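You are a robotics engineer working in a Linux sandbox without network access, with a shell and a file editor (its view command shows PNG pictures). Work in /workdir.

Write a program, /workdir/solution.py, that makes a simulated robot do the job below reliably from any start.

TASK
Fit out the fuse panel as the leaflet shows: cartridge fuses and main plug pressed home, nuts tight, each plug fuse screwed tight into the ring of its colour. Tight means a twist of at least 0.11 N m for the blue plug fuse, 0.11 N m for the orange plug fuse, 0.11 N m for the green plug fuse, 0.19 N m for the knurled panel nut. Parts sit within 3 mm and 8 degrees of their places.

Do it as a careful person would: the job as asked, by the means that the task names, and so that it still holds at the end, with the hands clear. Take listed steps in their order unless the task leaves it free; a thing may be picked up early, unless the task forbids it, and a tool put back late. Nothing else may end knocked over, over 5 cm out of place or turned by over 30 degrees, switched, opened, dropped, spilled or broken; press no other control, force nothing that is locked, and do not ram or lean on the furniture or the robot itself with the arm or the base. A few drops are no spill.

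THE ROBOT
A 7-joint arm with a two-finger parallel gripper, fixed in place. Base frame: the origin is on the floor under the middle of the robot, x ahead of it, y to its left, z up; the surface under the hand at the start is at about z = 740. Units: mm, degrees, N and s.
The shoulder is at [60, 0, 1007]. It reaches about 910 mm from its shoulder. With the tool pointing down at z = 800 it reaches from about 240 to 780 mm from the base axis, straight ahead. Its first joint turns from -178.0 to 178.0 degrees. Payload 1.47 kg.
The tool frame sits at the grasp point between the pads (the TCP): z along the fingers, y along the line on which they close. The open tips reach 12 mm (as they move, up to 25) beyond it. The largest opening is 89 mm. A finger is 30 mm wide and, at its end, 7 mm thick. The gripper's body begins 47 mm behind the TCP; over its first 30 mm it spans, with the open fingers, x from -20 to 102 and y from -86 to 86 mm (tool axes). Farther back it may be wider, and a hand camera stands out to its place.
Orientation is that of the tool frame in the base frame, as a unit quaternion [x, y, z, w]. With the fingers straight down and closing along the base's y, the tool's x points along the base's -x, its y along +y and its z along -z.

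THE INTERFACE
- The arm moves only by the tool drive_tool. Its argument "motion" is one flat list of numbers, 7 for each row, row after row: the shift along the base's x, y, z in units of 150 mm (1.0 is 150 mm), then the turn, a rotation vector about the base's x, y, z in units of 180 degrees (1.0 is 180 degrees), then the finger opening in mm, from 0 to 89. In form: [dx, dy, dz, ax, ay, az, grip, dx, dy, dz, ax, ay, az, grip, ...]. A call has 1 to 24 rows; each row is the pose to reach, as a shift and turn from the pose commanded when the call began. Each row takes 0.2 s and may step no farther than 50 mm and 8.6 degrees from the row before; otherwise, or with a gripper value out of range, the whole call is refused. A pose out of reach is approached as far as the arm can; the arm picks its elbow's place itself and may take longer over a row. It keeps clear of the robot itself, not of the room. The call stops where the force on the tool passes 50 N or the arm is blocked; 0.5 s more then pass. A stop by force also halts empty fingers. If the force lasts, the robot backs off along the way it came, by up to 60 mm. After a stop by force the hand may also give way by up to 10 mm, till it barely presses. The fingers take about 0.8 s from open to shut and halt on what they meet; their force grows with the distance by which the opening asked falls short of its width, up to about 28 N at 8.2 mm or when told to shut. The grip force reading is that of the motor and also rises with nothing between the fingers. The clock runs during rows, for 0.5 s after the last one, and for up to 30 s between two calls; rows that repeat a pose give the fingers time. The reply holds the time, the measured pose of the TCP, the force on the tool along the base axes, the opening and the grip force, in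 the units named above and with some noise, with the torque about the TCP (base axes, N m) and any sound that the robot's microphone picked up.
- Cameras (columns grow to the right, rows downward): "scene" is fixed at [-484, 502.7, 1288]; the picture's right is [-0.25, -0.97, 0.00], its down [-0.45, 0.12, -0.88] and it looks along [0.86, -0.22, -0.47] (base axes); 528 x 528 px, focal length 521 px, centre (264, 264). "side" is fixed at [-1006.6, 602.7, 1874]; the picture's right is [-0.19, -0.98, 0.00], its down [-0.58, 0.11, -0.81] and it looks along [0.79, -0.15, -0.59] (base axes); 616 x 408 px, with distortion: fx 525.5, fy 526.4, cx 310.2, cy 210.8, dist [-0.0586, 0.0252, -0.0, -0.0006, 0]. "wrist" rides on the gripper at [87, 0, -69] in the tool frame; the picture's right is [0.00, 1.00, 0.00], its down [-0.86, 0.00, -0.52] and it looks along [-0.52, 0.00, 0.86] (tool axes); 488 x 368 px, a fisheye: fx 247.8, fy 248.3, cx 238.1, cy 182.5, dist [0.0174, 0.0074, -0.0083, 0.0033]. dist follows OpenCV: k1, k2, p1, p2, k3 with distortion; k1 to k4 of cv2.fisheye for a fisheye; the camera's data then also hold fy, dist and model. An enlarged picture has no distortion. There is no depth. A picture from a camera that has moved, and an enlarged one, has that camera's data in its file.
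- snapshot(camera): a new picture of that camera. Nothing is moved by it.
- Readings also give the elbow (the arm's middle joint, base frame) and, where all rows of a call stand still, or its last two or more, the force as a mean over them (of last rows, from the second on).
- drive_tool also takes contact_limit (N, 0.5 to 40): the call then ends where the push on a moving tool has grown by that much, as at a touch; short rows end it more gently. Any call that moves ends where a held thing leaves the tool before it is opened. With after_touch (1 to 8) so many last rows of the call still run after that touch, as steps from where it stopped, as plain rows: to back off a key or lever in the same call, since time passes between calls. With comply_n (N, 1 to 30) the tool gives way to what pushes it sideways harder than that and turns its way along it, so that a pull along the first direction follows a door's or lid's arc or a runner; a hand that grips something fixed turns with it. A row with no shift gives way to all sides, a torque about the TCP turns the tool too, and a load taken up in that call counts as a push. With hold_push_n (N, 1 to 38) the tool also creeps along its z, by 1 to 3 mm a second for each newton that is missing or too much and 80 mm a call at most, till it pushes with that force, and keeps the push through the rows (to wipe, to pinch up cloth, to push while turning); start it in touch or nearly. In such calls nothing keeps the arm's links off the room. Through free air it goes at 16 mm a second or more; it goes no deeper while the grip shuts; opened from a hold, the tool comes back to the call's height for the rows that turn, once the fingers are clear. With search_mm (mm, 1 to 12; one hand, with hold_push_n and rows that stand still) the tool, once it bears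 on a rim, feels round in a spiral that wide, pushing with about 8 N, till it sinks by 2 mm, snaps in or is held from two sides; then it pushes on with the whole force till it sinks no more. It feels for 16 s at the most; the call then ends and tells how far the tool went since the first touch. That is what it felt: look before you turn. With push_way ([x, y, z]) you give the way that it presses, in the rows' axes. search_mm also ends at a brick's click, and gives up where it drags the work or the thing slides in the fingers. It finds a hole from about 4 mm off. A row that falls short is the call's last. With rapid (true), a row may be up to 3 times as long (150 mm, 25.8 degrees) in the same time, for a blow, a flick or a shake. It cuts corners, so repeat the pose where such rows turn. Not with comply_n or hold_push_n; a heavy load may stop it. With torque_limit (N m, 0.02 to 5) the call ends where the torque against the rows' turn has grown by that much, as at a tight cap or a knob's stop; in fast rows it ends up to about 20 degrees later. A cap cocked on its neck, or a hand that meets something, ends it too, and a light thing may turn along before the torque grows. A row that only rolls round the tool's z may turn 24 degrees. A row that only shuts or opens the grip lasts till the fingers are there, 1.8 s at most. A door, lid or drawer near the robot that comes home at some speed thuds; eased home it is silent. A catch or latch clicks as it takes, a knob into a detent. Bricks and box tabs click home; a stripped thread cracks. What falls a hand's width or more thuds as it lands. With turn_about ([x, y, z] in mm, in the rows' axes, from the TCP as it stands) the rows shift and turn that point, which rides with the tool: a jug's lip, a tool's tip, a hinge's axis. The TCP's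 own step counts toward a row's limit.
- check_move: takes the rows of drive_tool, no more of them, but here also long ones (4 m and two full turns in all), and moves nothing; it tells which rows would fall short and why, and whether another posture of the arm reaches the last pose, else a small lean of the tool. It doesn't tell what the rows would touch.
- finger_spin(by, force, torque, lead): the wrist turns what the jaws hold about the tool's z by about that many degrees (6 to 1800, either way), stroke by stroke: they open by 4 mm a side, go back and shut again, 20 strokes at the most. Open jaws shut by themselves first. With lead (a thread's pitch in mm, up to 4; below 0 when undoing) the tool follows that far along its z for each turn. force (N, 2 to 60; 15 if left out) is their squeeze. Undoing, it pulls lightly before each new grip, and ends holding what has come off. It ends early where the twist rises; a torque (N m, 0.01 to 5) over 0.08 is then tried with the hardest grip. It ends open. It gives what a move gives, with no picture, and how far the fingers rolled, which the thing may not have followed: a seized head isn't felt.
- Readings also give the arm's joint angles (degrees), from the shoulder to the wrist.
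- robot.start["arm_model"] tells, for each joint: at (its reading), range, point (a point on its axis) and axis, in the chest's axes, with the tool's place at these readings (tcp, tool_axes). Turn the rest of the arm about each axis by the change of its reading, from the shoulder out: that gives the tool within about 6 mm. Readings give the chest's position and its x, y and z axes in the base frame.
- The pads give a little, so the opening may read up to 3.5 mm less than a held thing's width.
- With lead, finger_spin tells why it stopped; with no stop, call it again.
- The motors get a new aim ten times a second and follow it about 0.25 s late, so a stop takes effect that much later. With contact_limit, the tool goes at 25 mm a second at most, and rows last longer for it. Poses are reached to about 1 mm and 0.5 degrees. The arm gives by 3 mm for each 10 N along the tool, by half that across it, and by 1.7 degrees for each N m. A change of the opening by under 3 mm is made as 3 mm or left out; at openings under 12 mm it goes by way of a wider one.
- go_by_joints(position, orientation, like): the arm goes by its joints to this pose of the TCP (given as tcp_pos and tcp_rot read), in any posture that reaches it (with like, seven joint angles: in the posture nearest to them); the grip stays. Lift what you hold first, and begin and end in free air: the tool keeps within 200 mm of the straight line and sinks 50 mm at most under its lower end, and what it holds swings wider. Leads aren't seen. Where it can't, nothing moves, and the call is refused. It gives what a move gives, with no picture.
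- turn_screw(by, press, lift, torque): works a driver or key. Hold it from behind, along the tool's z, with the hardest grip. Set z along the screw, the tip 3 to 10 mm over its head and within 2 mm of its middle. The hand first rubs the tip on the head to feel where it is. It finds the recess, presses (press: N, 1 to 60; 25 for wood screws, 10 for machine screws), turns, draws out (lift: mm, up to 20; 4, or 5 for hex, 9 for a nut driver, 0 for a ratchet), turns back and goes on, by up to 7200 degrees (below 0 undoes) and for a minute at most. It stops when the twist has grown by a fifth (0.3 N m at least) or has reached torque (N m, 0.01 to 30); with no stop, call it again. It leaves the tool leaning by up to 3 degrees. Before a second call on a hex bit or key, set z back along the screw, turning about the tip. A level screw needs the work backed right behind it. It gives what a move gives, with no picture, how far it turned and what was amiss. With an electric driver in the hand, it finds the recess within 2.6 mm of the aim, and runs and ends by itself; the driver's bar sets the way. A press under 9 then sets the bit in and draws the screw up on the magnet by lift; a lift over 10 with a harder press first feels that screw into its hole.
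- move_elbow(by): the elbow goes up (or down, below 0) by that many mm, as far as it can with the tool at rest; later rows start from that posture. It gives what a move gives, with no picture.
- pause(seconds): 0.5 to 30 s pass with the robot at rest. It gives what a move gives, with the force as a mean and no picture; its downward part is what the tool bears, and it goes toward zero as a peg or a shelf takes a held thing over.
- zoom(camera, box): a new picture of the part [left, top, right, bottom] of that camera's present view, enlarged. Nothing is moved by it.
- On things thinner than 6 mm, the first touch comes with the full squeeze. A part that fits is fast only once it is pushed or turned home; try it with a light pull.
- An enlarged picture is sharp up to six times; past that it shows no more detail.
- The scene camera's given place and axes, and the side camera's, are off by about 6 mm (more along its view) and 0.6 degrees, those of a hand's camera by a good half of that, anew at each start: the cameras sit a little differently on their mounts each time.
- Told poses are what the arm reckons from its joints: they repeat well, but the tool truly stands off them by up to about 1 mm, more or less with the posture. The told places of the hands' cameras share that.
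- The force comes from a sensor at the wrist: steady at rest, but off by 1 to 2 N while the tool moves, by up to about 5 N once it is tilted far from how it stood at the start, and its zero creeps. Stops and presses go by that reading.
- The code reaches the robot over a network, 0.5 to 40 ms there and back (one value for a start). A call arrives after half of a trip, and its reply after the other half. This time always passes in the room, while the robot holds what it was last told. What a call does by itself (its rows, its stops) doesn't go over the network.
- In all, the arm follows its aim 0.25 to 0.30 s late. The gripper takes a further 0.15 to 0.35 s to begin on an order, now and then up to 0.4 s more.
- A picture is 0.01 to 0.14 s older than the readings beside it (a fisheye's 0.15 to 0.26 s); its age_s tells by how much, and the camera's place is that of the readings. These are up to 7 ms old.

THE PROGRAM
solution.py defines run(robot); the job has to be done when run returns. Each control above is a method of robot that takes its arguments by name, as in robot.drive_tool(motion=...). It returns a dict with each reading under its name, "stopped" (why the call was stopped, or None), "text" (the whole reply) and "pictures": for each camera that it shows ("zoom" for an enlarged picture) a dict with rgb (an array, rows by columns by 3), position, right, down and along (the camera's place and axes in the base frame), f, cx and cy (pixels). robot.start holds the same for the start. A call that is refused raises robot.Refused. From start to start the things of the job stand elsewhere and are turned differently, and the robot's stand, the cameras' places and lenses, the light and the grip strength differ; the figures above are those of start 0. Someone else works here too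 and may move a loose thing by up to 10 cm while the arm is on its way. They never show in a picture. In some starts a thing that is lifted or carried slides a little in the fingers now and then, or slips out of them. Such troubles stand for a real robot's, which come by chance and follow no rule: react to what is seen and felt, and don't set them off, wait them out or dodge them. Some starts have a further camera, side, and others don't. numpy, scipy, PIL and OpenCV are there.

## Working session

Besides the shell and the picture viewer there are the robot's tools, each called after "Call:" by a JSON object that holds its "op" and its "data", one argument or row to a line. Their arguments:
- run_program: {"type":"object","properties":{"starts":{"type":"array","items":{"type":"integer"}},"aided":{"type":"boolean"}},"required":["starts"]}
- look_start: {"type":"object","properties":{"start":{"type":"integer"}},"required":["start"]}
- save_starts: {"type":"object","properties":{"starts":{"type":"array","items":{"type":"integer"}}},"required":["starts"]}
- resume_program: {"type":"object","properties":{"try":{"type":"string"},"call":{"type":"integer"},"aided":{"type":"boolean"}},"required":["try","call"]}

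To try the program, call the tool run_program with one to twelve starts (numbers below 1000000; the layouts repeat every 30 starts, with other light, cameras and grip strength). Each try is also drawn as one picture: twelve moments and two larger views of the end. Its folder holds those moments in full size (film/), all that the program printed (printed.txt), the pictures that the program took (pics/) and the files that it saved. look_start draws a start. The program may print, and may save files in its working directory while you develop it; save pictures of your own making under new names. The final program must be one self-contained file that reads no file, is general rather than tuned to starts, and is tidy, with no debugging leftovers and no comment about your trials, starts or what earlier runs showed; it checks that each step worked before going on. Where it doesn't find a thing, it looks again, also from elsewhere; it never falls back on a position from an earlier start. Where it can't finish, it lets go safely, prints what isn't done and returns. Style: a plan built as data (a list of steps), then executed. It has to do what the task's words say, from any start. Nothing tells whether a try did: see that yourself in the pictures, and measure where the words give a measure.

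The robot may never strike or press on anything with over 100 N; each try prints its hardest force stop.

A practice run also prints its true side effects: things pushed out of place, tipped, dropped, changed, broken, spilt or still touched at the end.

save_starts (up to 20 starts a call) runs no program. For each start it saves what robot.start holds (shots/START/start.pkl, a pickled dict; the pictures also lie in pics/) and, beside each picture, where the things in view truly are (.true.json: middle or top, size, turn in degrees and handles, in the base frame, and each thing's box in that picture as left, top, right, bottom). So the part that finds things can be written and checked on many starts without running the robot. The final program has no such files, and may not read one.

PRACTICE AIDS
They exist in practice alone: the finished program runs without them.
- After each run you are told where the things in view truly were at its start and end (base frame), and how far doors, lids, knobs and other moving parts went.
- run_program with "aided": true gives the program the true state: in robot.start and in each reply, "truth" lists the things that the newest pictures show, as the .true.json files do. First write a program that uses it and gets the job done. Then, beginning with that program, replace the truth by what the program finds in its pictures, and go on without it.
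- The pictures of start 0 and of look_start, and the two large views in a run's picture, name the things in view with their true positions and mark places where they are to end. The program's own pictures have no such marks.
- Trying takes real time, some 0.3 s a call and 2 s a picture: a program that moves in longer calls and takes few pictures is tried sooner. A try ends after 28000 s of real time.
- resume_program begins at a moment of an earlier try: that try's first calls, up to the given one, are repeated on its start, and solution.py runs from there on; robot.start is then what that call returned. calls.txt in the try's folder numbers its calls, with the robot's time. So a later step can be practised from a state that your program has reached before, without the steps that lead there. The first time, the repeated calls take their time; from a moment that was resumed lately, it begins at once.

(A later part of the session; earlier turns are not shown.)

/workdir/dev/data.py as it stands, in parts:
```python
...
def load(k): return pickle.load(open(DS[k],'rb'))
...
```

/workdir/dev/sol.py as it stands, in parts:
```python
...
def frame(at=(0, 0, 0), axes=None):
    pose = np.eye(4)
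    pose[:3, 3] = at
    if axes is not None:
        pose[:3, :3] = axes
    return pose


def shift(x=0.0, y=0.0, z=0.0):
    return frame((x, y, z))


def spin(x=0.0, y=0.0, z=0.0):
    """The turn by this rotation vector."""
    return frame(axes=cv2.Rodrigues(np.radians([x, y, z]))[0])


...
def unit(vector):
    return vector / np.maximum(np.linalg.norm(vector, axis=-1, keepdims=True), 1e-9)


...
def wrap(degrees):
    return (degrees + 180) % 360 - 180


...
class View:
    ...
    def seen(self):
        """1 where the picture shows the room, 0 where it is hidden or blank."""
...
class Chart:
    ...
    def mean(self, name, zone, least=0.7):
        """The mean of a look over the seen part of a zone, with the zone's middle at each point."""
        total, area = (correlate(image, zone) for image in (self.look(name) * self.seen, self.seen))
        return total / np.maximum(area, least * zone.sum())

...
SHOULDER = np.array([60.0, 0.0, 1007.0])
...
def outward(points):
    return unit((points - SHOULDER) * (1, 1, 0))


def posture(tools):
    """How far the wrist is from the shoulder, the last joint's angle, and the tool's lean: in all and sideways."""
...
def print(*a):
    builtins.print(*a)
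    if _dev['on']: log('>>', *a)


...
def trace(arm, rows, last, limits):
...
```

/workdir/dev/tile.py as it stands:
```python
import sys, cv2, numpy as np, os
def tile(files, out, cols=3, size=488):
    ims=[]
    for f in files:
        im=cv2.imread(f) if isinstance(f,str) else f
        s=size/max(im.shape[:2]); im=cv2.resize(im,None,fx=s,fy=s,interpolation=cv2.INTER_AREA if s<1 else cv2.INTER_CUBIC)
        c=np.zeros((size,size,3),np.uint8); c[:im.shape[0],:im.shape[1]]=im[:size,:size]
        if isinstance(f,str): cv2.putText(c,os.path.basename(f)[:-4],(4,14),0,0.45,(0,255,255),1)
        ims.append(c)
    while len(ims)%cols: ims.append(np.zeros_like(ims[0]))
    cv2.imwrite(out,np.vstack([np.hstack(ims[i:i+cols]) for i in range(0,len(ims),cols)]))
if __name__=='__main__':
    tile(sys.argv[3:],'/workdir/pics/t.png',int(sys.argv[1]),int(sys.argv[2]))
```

```bash
cd /workdir; awk '{t=$1; sub(/\/.*/,"",t); if(t+0>0) T=t+0} T>=1141 && T<=1160' runs/043_start87/trace.txt | cut -c1-420 | head -16; tail -3 runs/043_start87/trace.txt | cut -c1-420; echo; awk '{t=$1; sub(/\/.*/,"",t); if(t+0>0) T=t+0} T>=548 && T<=563' runs/043_start84/trace.txt | cut -c1-330; echo; grep -e ' block ' runs/043_start84/log.txt | head -3
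```

```text
    1141.9 1  p [176.  545.9 776.6] lag [ 0.1  0.  -0.9] F [-1.1, 1.7, 0.0] Mz -0.08 w 49.6 q [ 114   37  -20  128   58  -23 -158] ['mean force: [-0.95, 1.74, -0.77]']
    1144.2 2 {'contact_limit': 12} p [165.3 531.4 805.7] lag [-2.75 -2.11  5.76] F [-0.7, 1.2, -2.4] Mz -0.07 w 49.6 q [ 113   31  -15  128   74  -24 -174] ["out of reach, approached as far as the arm can: row 2 (row 2: the arm would meet the robot's body; short by 7.0 mm and 0.0 degrees)"]
1144/1651       ! ["out of reach, approached as far as the arm can: row 2 (row 2: the arm would meet the robot's body; short by 7.0 mm and 0.0 degrees)"]
    1145.5 1  p [164.3 531.7 805.6] lag [ 1.  -0.3  0.1] F [-0.9, 1.2, -2.3] Mz -0.1 w 88.3 q [ 113   31  -15  128   75  -24 -175] ['mean force: [-0.82, 1.1, -2.31]']
    1146.4 13  p [169.8 527.  809.3] lag [ 250.54 -233.65  161.19] F [-0.7, 0.8, -2.1] Mz -0.05 w 88.3 q [ 114   30  -17  128   77  -22 -176] ["out of reach, approached as far as the arm can: row 1 (row 1: the arm would meet the robot's body; short by 24.0 mm and 5.0 degrees)"]
1146/1653       ! ["out of reach, approached as far as the arm can: row 1 (row 1: the arm would meet the robot's body; short by 24.0 mm and 5.0 degrees)"]
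    1147.2 24  p [170.  527.1 810.7] lag [ 75.87  15.82 205.63] F [-0.7, 1.1, -2.0] Mz -0.06 w 88.3 q [ 115   30  -18  128   78  -22 -176] ["out of reach, approached as far as the arm can: row 1 (row 1: the arm would meet the robot's body; short by 9.0 mm and 6.0 degrees)"]
1147/1655       ! ["out of reach, approached as far as the arm can: row 1 (row 1: the arm would meet the robot's body; short by 9.0 mm and 6.0 degrees)"]
1147/1655 >> main plug: the arm did not get there (out of reach)
1147/1655 ===== main plug 2
    1148.2 2  p [170.2 527.  810.7] lag [-0.2  0.1  0. ] F [-0.2, 1.0, -2.0] Mz -0.03 w 88.3 q [ 115   30  -18  128   78  -22 -176] ['mean force: [-0.27, 1.0, -1.93]']
    1149.0 2 {'contact_limit': 12} p [170.1 527.  810.7] lag [-13.18 -16.18  36.25] F [-0.3, 1.0, -2.1] Mz -0.03 w 88.3 q [ 115   30  -18  128   78  -22 -176] ["out of reach, approached as far as the arm can: row 1 (row 1: the arm would meet the robot's body; short by 21.0 mm and 0.0 degrees)"]
1149/1656       ! ["out of reach, approached as far as the arm can: row 1 (row 1: the arm would meet the robot's body; short by 21.0 mm and 0.0 degrees)"]
    1149.8 0 elbow p [170.1 527.  810.7] lag [0. 0. 0.] F [-0.3, 1.0, -2.0] Mz -0.04 w 88.3 q [ 115   30  -18  128   78  -22 -176] ['out of reach, approached as far as the arm can: row 1']
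    1150.7 12  p [170.2 527.  810.7] lag [ 250.14 -233.65  159.79] F [-0.3, 0.8, -1.8] Mz -0.02 w 88.3 q [ 115   30  -18  128   78  -22 -176] ["out of reach, approached as far as the arm can: row 1 (row 1: the arm would meet the robot's body; short by 34.0 mm and 7.0 degrees)"]
1151/1658       ! ["out of reach, approached as far as the arm can: row 1 (row 1: the arm would meet the robot's body; short by 34.0 mm and 7.0 degrees)"]
1194/1713       ! ["out of reach, approached as far as the arm can: row 1 (row 1: the arm would meet the robot's body; short by 34.0 mm and 7.0 degrees)"]
1194/1713 >> while clearing the hand: the arm did not get there (out of reach)
1194/1713 >> not done: main plug

    548.6 1  p [214.3 429.5 770.8] lag [0.52 0.14 0.19] F [-0.1, -0.1, -0.2] Mz 0.01 w 24.1 q [ 81  17 -10 134  -1  27  55] ['mean force: [-0.06, -0.1, -0.18]']
    550.6 3 {'contact_limit': 9} p [215.2 429.  807.1] lag [-0.38  0.64 -0.11] F [-0.1, -0.2, -0.7] Mz 0.02 w 24.1 q [ 81  11 -10 133  -2  33  56] []
    556.0 24  p [525.1 357.5 839.5] lag [0.22 0.97 0.37] F [-0.2, -0.2, -0.7] Mz 0.02 w 24.1 q [  34   30    5   98   -3   52 -126] ['mean force: [0.01, -0.16, -0.62]']
    pic zoom cam-reading [0.17 0.17 0.01]
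556/860 in hand nut 0.65 0.37 [ 3.17  0.69  2.66  0.51 -0.52  0.  ] held [ 3.16  0.65 24.96] at [134.4  -1.6  74.1] tilt 0.7
556/860 in hand nut 0.83 0.37 [ 1.46  0.68  4.79  1.6  -4.11  0.01] held [ 1.19  0.56 27.09] at [136.2  -0.7  72. ] tilt 4.4
    pic snapshot cam-reading [0.17 0.17 0.11]
556/862 follow panel 0.98 [-1.25  0.93 -0.49  0.03 -0.08  0.01]
    557.7 2  p [527.6 358.7 829.9] lag [ 0.29  0.26 -0.37] F [-0.1, -0.3, -0.2] Mz 0.02 w 0.0 q [  31   33    6   95    1   54 -129] ['stopped in row 2: the held thing left the tool; the commanded pose is now the measured one']
558/864       ! ['stopped in row 2: the held thing left the tool; the commanded pose is now the measured one']
558/864 >> nut 2: the nut did not get over its seat
558/864 ===== nut 2 1
    558.6 2  p [527.5 358.7 829.9] lag [0.1 0.  0. ] F [-0.1, -0.2, -0.2] Mz 0.02 w 0.0 q [  31   33    6   95    1   54 -129] ['mean force: [-0.12, -0.21, -0.2]']
    560.0 1  p [527.5 358.7 829.9] lag [0.1 0.  0. ] F [-0.2, -0.2, -0.2] Mz 0.01 w 8.2 q [  31   33    6   95    1   54 -129] ['mean force: [-0.13, -0.2, -0.21]']
    562.3 2 {'contact_limit': 12} p [529.8 357.1 874.4] lag [-0.01  0.08 -0.61] F [-0.2, -0.2, -0.3] Mz 0.02 w 8.2 q [  30   29    7   92    1   60 -129] []

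48/100 block 0.58 0.92 [250.01 -74.91   0.    -0.    -0.     0.1 ]
186/255 block 0.54 0.93 [249.9  -74.61   0.    -0.    -0.     0.21]
578/887 block 0.55 0.91 [250.09 -75.19   0.     0.    -0.    -0.33]
```

```bash
cd /workdir; R=runs/043_start84; python3 dev/tile.py 1 1000 $(ls $R/d*_595_nut.jpg | tail -1)
```

```text
(no output)
```

View /workdir/pics/t.png

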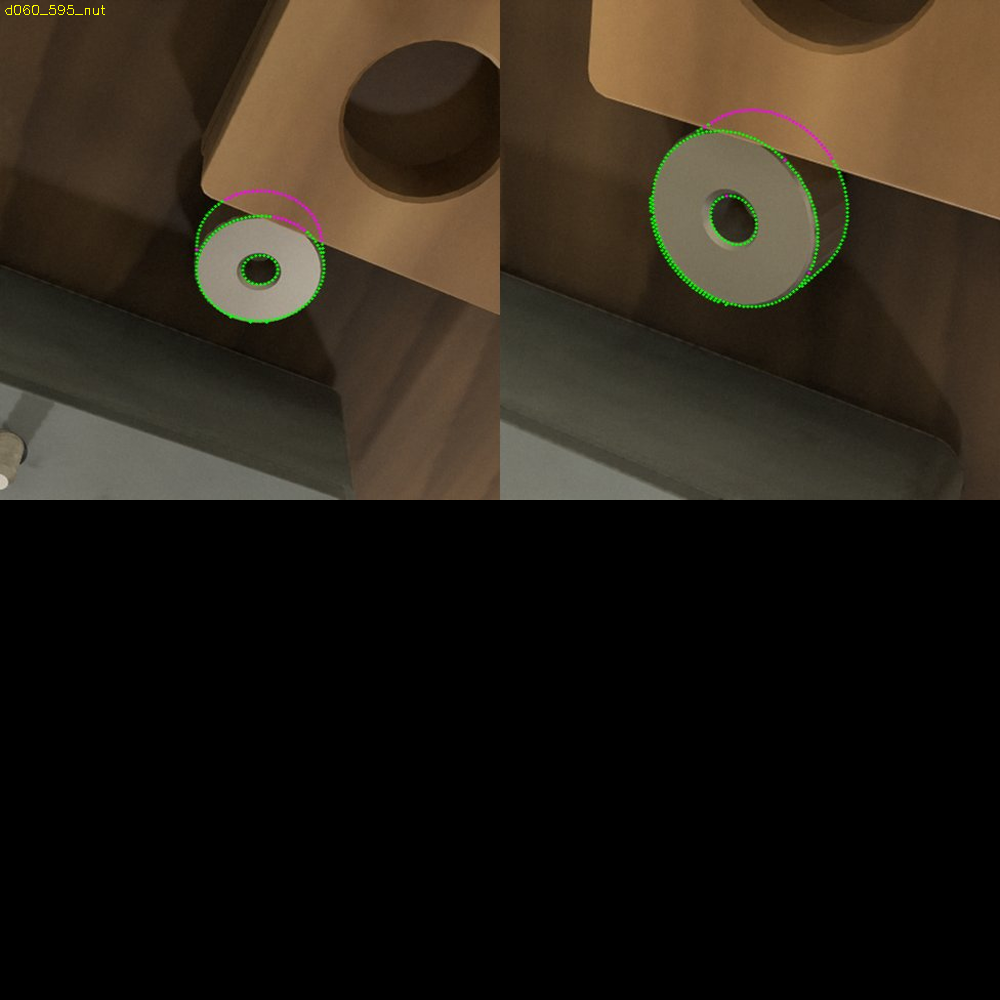

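```bash
cd /workdir; python3 - <<'EOF'
import glob,re,collections,numpy as np
Q=[];seen=set()
for f in sorted(glob.glob('runs/0[2-4]*/trace.txt')):
    for l in open(f):
        m=re.search(r" p \[([^\]]*)\].* q \[([^\]]*)\] (.*)",l)
        if not m: continue
        q=np.array(m[2].split(),int); p=np.array(m[1].split(),float); Q.append(np.r_[q,p])
        if 'body' in m[3] or 'at its end' in m[3]:
            key=(f,tuple(q//15))
            if key in seen: continue
            seen.add(key); print(f[5:18],l.split()[0],q,p.round(),re.sub(r'.*\((row \d+: |near)',r'',m[3])[:70])
Q=np.array(Q); print(len(Q)); print(np.percentile(Q[:,:7],[0,.1,1,50,99,99.9,100],axis=0))
print(Q[Q[:,0]>108][::7][:30].astype(int))
EOF
```

```text
028_start78/t 1080.3 [120  35 -58 136 -26  -2 -84] [334. 460. 801.] the arm would meet the robot's body; short by 1.0 mm and 8.0 degrees)"
031_start37/t 417.0 [ 37  67 -84  26 -95 -93 131] [595. 287. 989.] joint 6 at its end (1 is at the shoulder); short by 22.0 mm and 0.0 de
031_start37/t 418.9 [ 38  66 -86  30 -94 -94 129] [592. 284. 999.] joint 6 at its end (1 is at the shoulder); short by 11.0 mm and 0.0 de
031_start37/t 427.3 [  38   59  -78   30 -104  -96  130] [ 576.  271. 1052.] joint 6 at its end (1 is at the shoulder); short by 21.0 mm and 1.0 de
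031_start37/t 429.2 [  36   58  -74   26 -108  -96  132] [ 573.  269. 1061.] joint 6 at its end (1 is at the shoulder); short by 11.0 mm and 0.0 de
041_start25/t 883.2 [  53   24    1  128   96  -34 -175] [485. 248. 832.] joint 7 at its end (1 is at the shoulder); short by 3.0 mm and 2.0 deg
041_start25/t 885.7 [  29   24   27  129   92  -43 -176] [484. 248. 848.] joint 7 at its end (1 is at the shoulder); short by 9.0 mm and 1.0 deg
041_start25/t 886.9 [  23   25   34  129   90  -46 -176] [482. 248. 849.] joint 7 at its end (1 is at the shoulder); short by 30.0 mm and 6.0 de
043_start85/t 919.0 [  42   26   14  129   90  -41 -175] [484. 257. 831.] joint 7 at its end (1 is at the shoulder); short by 9.0 mm and 4.0 deg
043_start85/t 921.4 [  36   24   21  129   90  -44 -176] [482. 256. 846.] joint 7 at its end (1 is at the shoulder); short by 10.0 mm and 1.0 de
043_start87/t 1134.5 [ 113   34  -17  124   75  -22 -176] [175. 547. 802.] the arm would meet the robot's body; short by 1.0 mm and 8.0 degrees)"
043_start87/t 1137.2 [ 112   33  -16  125   74  -23 -176] [176. 546. 803.] the arm would meet the robot's body; short by 31.0 mm and 6.0 degrees)
043_start87/t 1144.2 [ 113   31  -15  128   74  -24 -174] [165. 531. 806.] the arm would meet the robot's body; short by 7.0 mm and 0.0 degrees)"
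53483
[[ -98.     -73.    -131.      21.    -167.     -96.    -176.   ]
 [ -38.     -45.     -70.      33.     -94.     -45.    -175.   ]
 [ -24.     -26.     -53.      41.     -57.       1.    -159.   ]
 [  38.      33.       7.      98.      -5.      51.     -68.   ]
 [  94.      66.      46.     148.      47.      78.     151.   ]
 [ 114.      72.      59.     158.      89.      91.518  163.   ]
 [ 160.      81.     110.     164.     147.     118.     176.   ]]
[[ 126   11  -39  108  -21   42   56  125  598 1015]
 [ 128   12  -41  107  -19   43   55  124  600 1015]
 [ 114    3  -39  117  -23   36   46  238  550 1016]
 [ 115   78 -124  120   60  112  -60  366  238 1015]
 [ 114   24  -26  116   21   28   33   79  578  835]
 [ 109   42  -13   87    2   60  140   -5  584  782]
 [ 110   31   -6  116  -79   34  -51  -11  570  775]
 [ 116  -17  -31  132  -41   44   64  176  472 1016]
 [ 110   29  -13  115  -74   30  120   44  596  809]
 [ 110  -34 -101  156   51  -19  -90  470   58  779]
 [ 110   40  -28  108  -48   35  119  219  567  772]
 [ 113   34  -17  124   75  -22 -176  175  547  802]
 [ 113   31  -15  128   74  -24 -174  165  531  805]
 [ 115   30  -18  128   78  -22 -176  170  527  810]
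 [ 114   30  -18  128   77  -22 -175  170  526  811]
 [ 114   30  -18  128   77  -22 -175  170  526  811]
 [ 114   30  -18  128   77  -22 -175  170  526  811]
 [ 114   30  -18  128   77  -22 -175  170  526  811]
 [ 114   30  -18  128   77  -22 -175  170  526  811]
 [ 114   30  -18  128   77  -22 -175  170  526  811]
 [ 114   30  -18  128   77  -22 -175  170  526  811]]
```

```bash
cd /workdir/dev; cat > r4.py <<'EOF'
from mock import *
import re,glob
st=pickle.load(open('/workdir/shots/0/start.pkl','rb')); A=st['arm_model']
builtins.print(A)
EOF
python3 r4.py | cut -c1-1500; sed -n 1,60p mock.py
```

```text
{'at': [36.54, -8.18, 0.11, 106.2, 0.02, 81.97, -143.33], 'range': [[-175.0, 175.0], [-116.0, 118.0], [-175.0, 175.0], [-3.0, 181.0], [-175.0, 175.0], [-95.0, 178.0], [-175.0, 175.0]], 'point': [[60.0, 0.0, 0.0], [60.0, 0.0, 0.0], [26.5, -24.8, 290.0], [68.2, 6.2, 297.5], [349.0, 215.1, 326.4], [349.0, 215.1, 326.4], [410.0, 260.4, 229.4]], 'axis': [[0.0, 0.0, 1.0], [-0.5953, 0.8035, 0.0], [-0.1143, -0.0847, 0.9898], [-0.5968, 0.8024, -0.0003], [0.7945, 0.5909, -0.1396], [-0.5968, 0.8024, 0.0001], [0.0, 0.0001, -1.0]], 'slides': [False, False, False, False, False, False, False], 'tcp': [410.0, 260.5, 79.6], 'tool_axes': [[-1.0, 0.0006, 0.0], [0.0006, 1.0, 0.0001], [0.0, 0.0001, -1.0]]}
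# A crude stand-in for the robot: perfect moves, vision replaced by the truth. Only for catching errors in the planners.
from data import *
from sol import *
import builtins
S._dev['say']='-v' in sys.argv
class Refused(Exception): pass
NAME={'knurled panel nut':PANEL_NUT,'panel cover':PANEL_COVER,'cartridge fuse':CARTRIDGE_FUSE,'main plug':PLUG,**{k.name:k for k in PLUG_FUSES.values()}}
TILT={}
class Mock:
    Refused=Refused
    def __init__(s,k):
        s.D=D=load(k); s.start=D['start']; s.T=toolof(s.start); s.w=88.8; s.t=0; s.j7=s.start['joint angles'][6]; s.held=None; s.tw=0; s.F=0; s.pics=0; s.calls=0
        s.panel=truepose(th(D,'fuse panel')[0],740); s.parts=[]; s.extra=[]
        for t in D['truth']:
            if t['name'] in NAME:
                kind=NAME[t['name']]; P=truepose(t)
                if kind is PANEL_COVER: P[2,3]=740
                elif kind is CARTRIDGE_FUSE: P=P@spin(y=90+t['tilt'])
                else: P=P@spin(x=t['tilt'])
                if kind.name.split()[-1] in TILT:
                    tl,hd=TILT[kind.name.split()[-1]]; P=s.panel@shift(-375,-120)@spin(z=hd)@kind.resting(spin(x=tl))[0]; s.extra.append(Sighting(kind,P[:3,3],3))
                s.parts.append([kind,P])
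        s.mount=inverse(s.T)@View(s.start['pictures']['wrist'],None).told
    def reply(s,stop=None,text=''):
        s.calls+=1
        return dict(t=s.t,tcp_pos=list(s.T[:3,3]),tcp_rot=list(Rot.from_matrix(s.T[:3,:3]).as_quat()),contact_force=[0,0,s.F],moment=[0,0,s.tw],width=s.w,stopped=stop,text=text,pictures={},grasp_force=0,**{'joint angles':[bearing(outward(carry(s.T,(0,0,-247)))),0,0,0,0,0,s.j7]})
    def seat(s,P):
        return min(PLAN,key=lambda st:np.linalg.norm((s.panel@st.seat)[:2,3]-P[:2,3]))
    def drive_tool(s,motion,contact_limit=None,torque_limit=None):
        rows=np.array(motion).reshape(-1,7); assert len(rows)<=24; T0=last=s.T; txt=''; s.t+=.5; stop=None; s.tw=0
        for r in rows:
            T=shift(*r[:3]*150)@turned(T0,spin(*r[3:6]*180)); tb=turn_between(last,T); roll=np.linalg.norm(np.cross(tb,last[:3,2]))<.5 and apart(T,last)<1
            if apart(T,last)>50 or np.linalg.norm(tb)>(24.01 if roll else 8.6): raise Refused(f'row {apart(T,last)} {tb}')
            s.t+=max(.2,apart(T,last)/25 if contact_limit else 0); last=T
            if posture(T)[0]>649: builtins.print('OUT OF REACH',posture(T)[0]); return s.reply(None,'out of reach')
            s.j7+=wrap(posture(T)[1]-s.j7)
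            if abs(s.j7)>175: builtins.print('J7',s.j7)
            if r[6]==0 and not s.held and s.w>0:
                p=min(s.parts,key=lambda p:np.linalg.norm(p[1][:3,3]-carry(T,(0,0,22)))); s.t+=1
                if np.linalg.norm(p[1][:3,3]-carry(T,(0,0,22)))<20:
                    s.held=(p,inverse(T)@p[1]); s.w=min(p[0].grips,key=lambda g:abs(g.width-s.w+10)+100*abs(abs(g.tool[2,1])-abs((inverse(p[1])@T)[2,1]))).width
                else: s.w=0
            elif r[6]>0: s.held=None; s.t+=(s.w!=r[6]); s.w=r[6]
            s.F=0
            if s.held:
                p,h=s.held; P=T@h; st=s.seat(P); Z=s.panel@st.seat
                if np.hypot(*(P-Z)[:2,3])<3:
                    rest=Z[2,3]+{'nut':5.7,'cov':0,'car':4,'mai':8}.get(p[0].name[:3],5)
                    if contact_limit and P[2,3]<rest: T=shift(z=rest-P[2,3])@T; stop='touch'
                    if p[0] is PLUG and P[2,3]<rest+1: s.F=12
                    if isinstance(st.fasten,Screw) and P[2,3]<Z[2,3]: s.tw=.02*(Z[2,3]-P[2,3])/st.fasten.pitch*360+.3*(len(rows)==1 and Z[2,3]-P[2,3]>.01); stop='torque' if torque_limit and s.tw>.1 else None
                low=carry(T@h,p[0].points)[:,2].min()
                if low<739.9: T=shift(z=740-low)@T; stop='touch' if contact_limit else None
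                p[1]=T@h
            elif s.w==0:
                p=min(s.parts,key=lambda p:np.linalg.norm(p[1][:3,3]-carry(T,(0,0,32)))); Z=s.panel@s.seat(p[1]).seat
                if apart(Z,p[1])<10:
                    top=carry(Z,p[0].points)[:,2].max()+tip_reach(0)
                    if T[2,3]<top: T=shift(z=top-T[2,3])@T; s.F=40; p[1][2,3]=Z[2,3]; txt='heard: snap'; stop='touch' if contact_limit else None
            s.T=T
```

```bash
cd /workdir/dev; cat > r4.py <<'EOF'
from mock import *
import re,glob
pr=builtins.print
st=pickle.load(open('/workdir/shots/0/start.pkl','rb')); A=st['arm_model']
def fk(q):
    T=np.eye(4)
    for a,p,x,v in zip(A['at'],A['point'],A['axis'],q): T=T@shift(*p)@spin(*np.array(x)*(v-a))@shift(*-np.array(p))
    return shift(z=1006.9)@T@frame(A['tcp'],np.array(A['tool_axes']).T)
if __name__=='__main__':
    Q=[]
    for f in sorted(glob.glob('/workdir/runs/04*/trace.txt')+glob.glob('/workdir/runs/035*/trace.txt')):
        for l in open(f):
            m=re.search(r" p \[([^\]]*)\].* q \[([^\]]*)\] (.*)",l)
            if m: Q.append(np.array(m[2].split(),int))
    Q=np.unique(np.array(Q)//2*2+.5,axis=0); T=np.array([fk(q) for q in Q]); pickle.dump((Q,T),open('/tmp/qt.pkl','wb')); pr(len(Q))
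EOF
python3 r4.py; cat > r5.py <<'EOF'
from mock import *
pr=builtins.print
Q,T=pickle.load(open('/tmp/qt.pkl','rb'))
stretch,roll,lean,side=posture(T)
at,x,z=T[:,:3,3],T[:,:3,0],T[:,:3,2]; ahead=outward(at); across=unit(ahead-z*np.sum(ahead*z,-1,keepdims=True))
W=at-247*z-76*across-SHOULDER; r=np.hypot(W[:,0],W[:,1]); e=np.degrees(np.arctan2(W[:,2],r))
L1,L2=297.7,351.2
pitch=np.degrees(np.arccos(np.clip((L2**2+stretch**2-L1**2)/(2*L2*stretch),-1,1)))-e-12.75   # forearm below level
dip=np.degrees(np.arctan2(-z[:,2],np.sum(z*ahead,-1)))
bend=dip-pitch
plain=(side<3)&(np.abs(Q[:,2])<8)
pr('bend vs q6',np.percentile((bend-Q[:,5])[plain],[0,5,50,95,100]))
pr('lin',[(s,round(float(np.median(pitch[np.abs(stretch-s)<10])))) for s in range(240,650,40)])
tw=np.degrees(np.arctan2(np.sin(np.radians(side)),np.abs(np.sin(np.radians(bend)))*np.cos(np.radians(side))))
dev=np.abs(wrap(Q[:,6]-roll))
for lo,hi in ((-60,-15),(-15,0),(0,15),(15,30),(30,45),(45,200)):
    for s0,s1 in ((0,5),(5,20),(20,60)):
        m=(bend>=lo)&(bend<hi)&(side>=s0)&(side<s1)
        if m.sum(): pr((lo,hi),(s0,s1),m.sum(),'side',side[m].mean().round(),'tw',tw[m].mean().round(),'dev',np.percentile(dev[m],[50,90,100]).round(),'dev-side',np.percentile((dev-side)[m],[90,100]).round(),'dev-tw',np.percentile((dev-tw)[m],[90,100]).round())
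EOF
python3 r5.py
```

```text
12235
bend vs q6 [16.68 25.28 25.47 25.51 26.25]
lin [(240, 37), (280, 7), (320, 27), (360, 27), (400, 25), (440, 22), (480, 19), (520, 15), (560, 9), (600, 3), (640, -9)]
(-60, -15) (0, 5) 6 side 5.0 tw 15.0 dev [15. 18. 19.] dev-side [14. 14.] dev-tw [4. 5.]
(-60, -15) (5, 20) 5 side 6.0 tw 20.0 dev [33. 42. 47.] dev-side [36. 41.] dev-tw [22. 26.]
(-15, 0) (0, 5) 17 side 4.0 tw 23.0 dev [20. 25. 40.] dev-side [22. 36.] dev-tw [ 6. 22.]
(-15, 0) (5, 20) 10 side 17.0 tw 68.0 dev [114. 123. 127.] dev-side [106. 109.] dev-tw [62. 68.]
(-15, 0) (20, 60) 2 side 26.0 tw 87.0 dev [79. 88. 90.] dev-side [59. 61.] dev-tw [-1.  0.]
(0, 15) (0, 5) 41 side 1.0 tw 8.0 dev [ 34.  68. 104.] dev-side [ 67. 104.] dev-tw [ 62. 103.]
(0, 15) (5, 20) 21 side 16.0 tw 67.0 dev [63. 85. 88.] dev-side [72. 74.] dev-tw [36. 39.]
(0, 15) (20, 60) 36 side 27.0 tw 71.0 dev [77. 88. 91.] dev-side [64. 69.] dev-tw [19. 31.]
(15, 30) (0, 5) 69 side 1.0 tw 2.0 dev [  9.  35. 130.] dev-side [ 35. 129.] dev-tw [ 35. 127.]
(15, 30) (5, 20) 17 side 16.0 tw 37.0 dev [54. 72. 77.] dev-side [59. 65.] dev-tw [36. 39.]
(15, 30) (20, 60) 60 side 29.0 tw 56.0 dev [64. 69. 72.] dev-side [47. 50.] dev-tw [16. 17.]
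(30, 45) (0, 5) 83 side 1.0 tw 2.0 dev [12. 21. 30.] dev-side [21. 29.] dev-tw [21. 29.]
(30, 45) (5, 20) 18 side 14.0 tw 20.0 dev [29. 41. 46.] dev-side [23. 26.] dev-tw [14. 15.]
(30, 45) (20, 60) 49 side 38.0 tw 53.0 dev [55. 61. 65.] dev-side [23. 27.] dev-tw [7. 9.]
(45, 200) (0, 5) 10746 side 1.0 tw 1.0 dev [  5.  15. 147.] dev-side [ 14. 146.] dev-tw [ 14. 146.]
(45, 200) (5, 20) 941 side 11.0 tw 13.0 dev [ 12.  24. 154.] dev-side [ 11. 145.] dev-tw [  9. 144.]
(45, 200) (20, 60) 114 side 32.0 tw 33.0 dev [27. 34. 52.] dev-side [ 6. 15.] dev-tw [ 4. 13.]
```

```bash
cd /workdir/dev; sed -i 's/-e-12.75/-e+12.75/' r5.py; python3 r5.py
```

```text
bend vs q6 [-8.82 -0.22 -0.03  0.01  0.75]
lin [(240, 63), (280, 32), (320, 53), (360, 53), (400, 51), (440, 47), (480, 44), (520, 40), (560, 35), (600, 29), (640, 17)]
(-60, -15) (0, 5) 53 side 2.0 tw 5.0 dev [23. 50. 68.] dev-side [50. 67.] dev-tw [49. 65.]
(-60, -15) (5, 20) 29 side 15.0 tw 31.0 dev [ 58. 120. 127.] dev-side [102. 109.] dev-tw [90. 99.]
(-60, -15) (20, 60) 18 side 26.0 tw 56.0 dev [84. 87. 90.] dev-side [63. 65.] dev-tw [31. 38.]
(-15, 0) (0, 5) 37 side 1.0 tw 14.0 dev [ 21.  76. 128.] dev-side [ 76. 127.] dev-tw [ 71. 117.]
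(-15, 0) (5, 20) 20 side 14.0 tw 62.0 dev [59. 85. 88.] dev-side [73. 74.] dev-tw [41. 45.]
(-15, 0) (20, 60) 65 side 26.0 tw 74.0 dev [67. 76. 91.] dev-side [50. 69.] dev-tw [11. 31.]
(0, 15) (0, 5) 95 side 1.0 tw 12.0 dev [ 10.  21. 130.] dev-side [ 20. 129.] dev-tw [14. 85.]
(0, 15) (5, 20) 10 side 15.0 tw 62.0 dev [44. 52. 54.] dev-side [34. 35.] dev-tw [-13.  -2.]
(0, 15) (20, 60) 60 side 38.0 tw 81.0 dev [57. 64. 66.] dev-side [26. 27.] dev-tw [-19. -15.]
(15, 30) (0, 5) 370 side 1.0 tw 3.0 dev [ 5. 13. 31.] dev-side [11. 29.] dev-tw [10. 29.]
(15, 30) (5, 20) 216 side 10.0 tw 22.0 dev [ 12.  26. 141.] dev-side [ 14. 132.] dev-tw [  1. 122.]
(15, 30) (20, 60) 5 side 39.0 tw 69.0 dev [52. 56. 57.] dev-side [18. 19.] dev-tw [-15. -14.]
(30, 45) (0, 5) 2709 side 1.0 tw 1.0 dev [ 4. 15. 34.] dev-side [14. 34.] dev-tw [14. 34.]
(30, 45) (5, 20) 465 side 13.0 tw 21.0 dev [ 15.  25. 154.] dev-side [ 11. 145.] dev-tw [  4. 137.]
(30, 45) (20, 60) 28 side 27.0 tw 38.0 dev [25. 43. 52.] dev-side [10. 15.] dev-tw [1. 4.]
(45, 200) (0, 5) 7698 side 1.0 tw 1.0 dev [  6.  15. 147.] dev-side [ 15. 146.] dev-tw [ 15. 145.]
(45, 200) (5, 20) 272 side 9.0 tw 11.0 dev [ 9. 17. 33.] dev-side [ 8. 13.] dev-tw [ 6. 13.]
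(45, 200) (20, 60) 85 side 33.0 tw 36.0 dev [27. 33. 48.] dev-side [-0. 13.] dev-tw [-3. 12.]
```

```bash
cd /workdir; grep -n "posture(" src/*.py | grep -v DEV | cut -c1-170; sed -n 1,134p src/b_shapes.py | grep -v '^$' | cut -c1-150 | sed -n 18,112p
```

```text
src/e_motion.py:14:def posture(tools):
src/e_motion.py:26:    stretch, roll, lean, sideways = posture(tools)
src/e_motion.py:35:    while posture(tool)[0] > LONGEST_STRETCH - 4 and np.hypot(*(tool[:3, 3] - SHOULDER)[:2]) > 300:
src/g_handling.py:95:            if self.room(terrain, rows).min() >= wanted and posture(rows)[0].max() < LONGEST_STRETCH:
src/g_handling.py:312:        _, roll, lean, _ = posture(tools)
src/g_handling.py:332:                + 0.03 * np.abs(posture(tools)[1] - self.arm.stance[5]))
src/g_handling.py:516:            cost = (strain(shift(z=25) @ tools) + 0.05 * np.abs(posture(tools)[1] - self.arm.stance[5])
src/h_fitting.py:51:            cost += 0.03 * np.abs(posture(tools)[1] - arm.stance[5])
src/h_fitting.py:93:                        and posture(arm.pose)[2] < 15 and arm.joints[6] < 100)
src/h_fitting.py:122:        _, rolls, lean, _ = posture(tools)
src/h_fitting.py:150:        if posture(start)[2] < 1.2:
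src/h_fitting.py:191:        if self.load and posture(arm.pose)[2] < 7 and apart(arm.pose, shift(z=left) @ tool) < 3:
    points = np.vstack([corners, (corners + shares * (corners[:, None] - corners)).reshape(-1, 3)])
    kept = np.unique(np.round(points / spacing), axis=0, return_index=True)[1]
    return np.vstack([corners, points[kept[kept >= len(corners)]]])
def moved(shape, pose, plain=False):
    return [(None if plain else look, carry(pose, points)) for look, points in shape]
def standing_on(look, shape, margin):
    """The shape with a rim of its surroundings."""
    points = np.vstack([points for _, points in shape])
    low, high = points.min(0) - margin, points.max(0) + margin
    return [(look, slab((low[0], high[0]), (low[1], high[1]), (0,)))] + shape
SOCKETS = [(35, 32), (90, 32), (35, -32), (90, -32)]
STUDS = [(-137, 0), (137, 0)]
CLIPS = [(-96.6, 26.1), (-96.6, -26.1)]
MAIN_SOCKET = (-45, 0)
CLEARING = -62  # where a cartridge that lies along a side wall has room for a finger at either end
RIM, SOCKET_TOP, COVER_TOP, STUD_TOP = 34.0, 36.0, 37.0, 45.5
CLIP_BLOCKS = [[carry(shift(x, y) @ spin(z=turn), slab((inner, 29), (-10.1, 10.1), heights))
                for inner, heights in ((14, (10, 15)), (17, (25.5,)))] for x, y in CLIPS for turn in (0, 180)]
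PANEL_CASE = [
    ('grey', slab((-151.7, 151.7), (-65.8, 65.8), (0, RIM), 6)),
    ('dark', slab((-149.5, 149.5), (-63.2, 63.2), (RIM - 0.3,), 3)),
    ('light', slab((11, 114.2), (-57.9, 57.9), (4, 15))),
    *[('copper', np.vstack(blocks)) for blocks in CLIP_BLOCKS],
    *[(None, lathe((18.7, 15), (18.7, SOCKET_TOP), at=at)) for at in SOCKETS],
    (None, lathe((22, 10), (22, SOCKET_TOP), at=MAIN_SOCKET)),
]
PANEL_TOPS = [
    *[piece for at in SOCKETS for piece in (('light', lathe((18.9, SOCKET_TOP), at=at)),
                                            ('dark', lathe((13.4, SOCKET_TOP - 1), at=at)))],
    (None, lathe((22, SOCKET_TOP), at=MAIN_SOCKET)),
    *[('dark', lathe((3.1, SOCKET_TOP + 0.6), at=(MAIN_SOCKET[0], y))) for y in (-11, 11)],
    *[(None, lathe((radius, RIM - 1), (radius, top), at=at))
      for at in STUDS for radius, top in ((6, RIM), (3.2, STUD_TOP))],
]
PANEL = PANEL_CASE + PANEL_TOPS
PANEL_SOLIDS = [
    slab((-152, 152), (-66, 66), (0, 7)),
    slab((-130, -63), (-41, 41), (0, 10)),
    *[slab((-152, 152), (63 * side, 71 * side), (0, RIM)) for side in (-1, 1)],
    *[slab((149 * side, 157 * side), (-66, 66), (0, RIM)) for side in (-1, 1)],
    *[block for blocks in CLIP_BLOCKS for block in blocks],
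    *[points for look, points in PANEL[2:] if look != 'copper'],
]
COVER_PLATE = [
    ('grey', slab((-152.1, 152.1), (-66.1, 66.1), (0, 3), 6)),
    ('light', slab((-130.3, -73.3), (20, 56.2), (3,))),
    *[piece for at in SOCKETS for piece in (('ring', lathe((25.9, 3), at=at)), (None, lathe((21.5, 3), at=at)))],
    (None, lathe((23.5, 3), at=MAIN_SOCKET)),
]
HANDLE_X = -3.5
COVER_HANDLE = [('black', slab((HANDLE_X - 4.8, HANDLE_X + 4.8), (-21.5, 21.5), (3, 22.5)))]
COVER = COVER_PLATE + COVER_HANDLE
CARTRIDGE = [
    ('brass', lathe((6.6, -25.3), (7, -24.7), (7, -13.3))),
    ('red', lathe((6.6, -13.3), (6.6, 13.3))),
    ('brass', lathe((7, 13.3), (7, 24.7), (6.6, 25.3))),
]
NUT = [
    ('dark', lathe((3.3, -7.3))),
    ('steel', lathe((7.5, -7.3), (7.5, -2.3))),
    ('steel', lathe((12.2, -2.3), (12.2, 6), (11.9, 7.3))),
    ('polish', lathe((12.05, 6.5))),
    ('dark', lathe((3.35, 6.4))),
]
MAIN_PLUG = [
    *[('copper', lathe((2, -22), (3, -21), (3, -7), at=(x, 0), sides=12)) for x in (-11, 11)],
    ('black', lathe((21.25, -7), (21.25, 0.8), (19.75, 2.3))),
    ('ruddy', np.vstack([slab((-18.8, 18.8), (-5.9, 5.9), (3.3, 20.5), 2),
                         slab((-17.3, 17.3), (-4.4, 4.4), (22.2,), 1)])),
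]
def plug_fuse(colour):
    return [('brass', lathe((4.5, -18), (9.8, -15), (12.9, -12), (12.9, 3.8))),
            (colour, lathe((16.3, 3.8), (16.3, 16.5), (15.1, 18))),
            ('label', lathe((9.6, 18.3)))]
BOARD = [
    ('pine', slab((-58, 58), (-125, 125), (0, 8))),
    (None, slab((-31, 31), (61, 121), (0, 24))),
    *[('dark', lathe((3.5, 24), at=(0, y))) for y in (80, 102)],
    *[(None, slab(xs, (y - 10, y + 10), (0, 14))) for y in (18.5, -29) for xs in ((-24, -15), (15, 24))],
]
BOARD_SIGN = [(None, slab((-50, 50), (-70, 60), (0,))),
              *[piece for y in (18.5, -29) for piece in moved(CARTRIDGE, shift(0, y, 21) @ spin(y=90))]]
BLOCK = [
    ('pine', slab((-58, 58), (-62, 62), (0, 22))),
    *[('dark', lathe((13.5, 22), at=at)) for at in itertools.product((-30, 30), (-32, 32))],
]
CARTON = [('navy', slab((-42.5, 42.5), (-20, 20), (0, 19))), ('light', slab((-37, 37), (-14, 14), (19,)))]
LEAFLET = [('label', np.vstack([slab((-210, 210), (0,), (0,)), slab((-210, 210), (134,), (265,))]))]
LEAFLET_FOOT = [('grey', slab((-207, 207), (0, 16), (0,))), ('wood', slab((-230, 230), (-18, -2), (0,)))]
LEAFLET_BODY = np.vstack([LEAFLET[0][1], slab((-210, 210), (193,), (0,))])
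LEAFLET_SOLIDS = [slab((-212, 212), (y - 2, 195), (2 * y + 10,)) for y in range(0, 135, 5)]
def tip_reach(opening):
    """How far the fingertips stand beyond the TCP."""
    return np.sqrt(55 ** 2 - (opening / 2 - 9.03) ** 2) - 30.04
```

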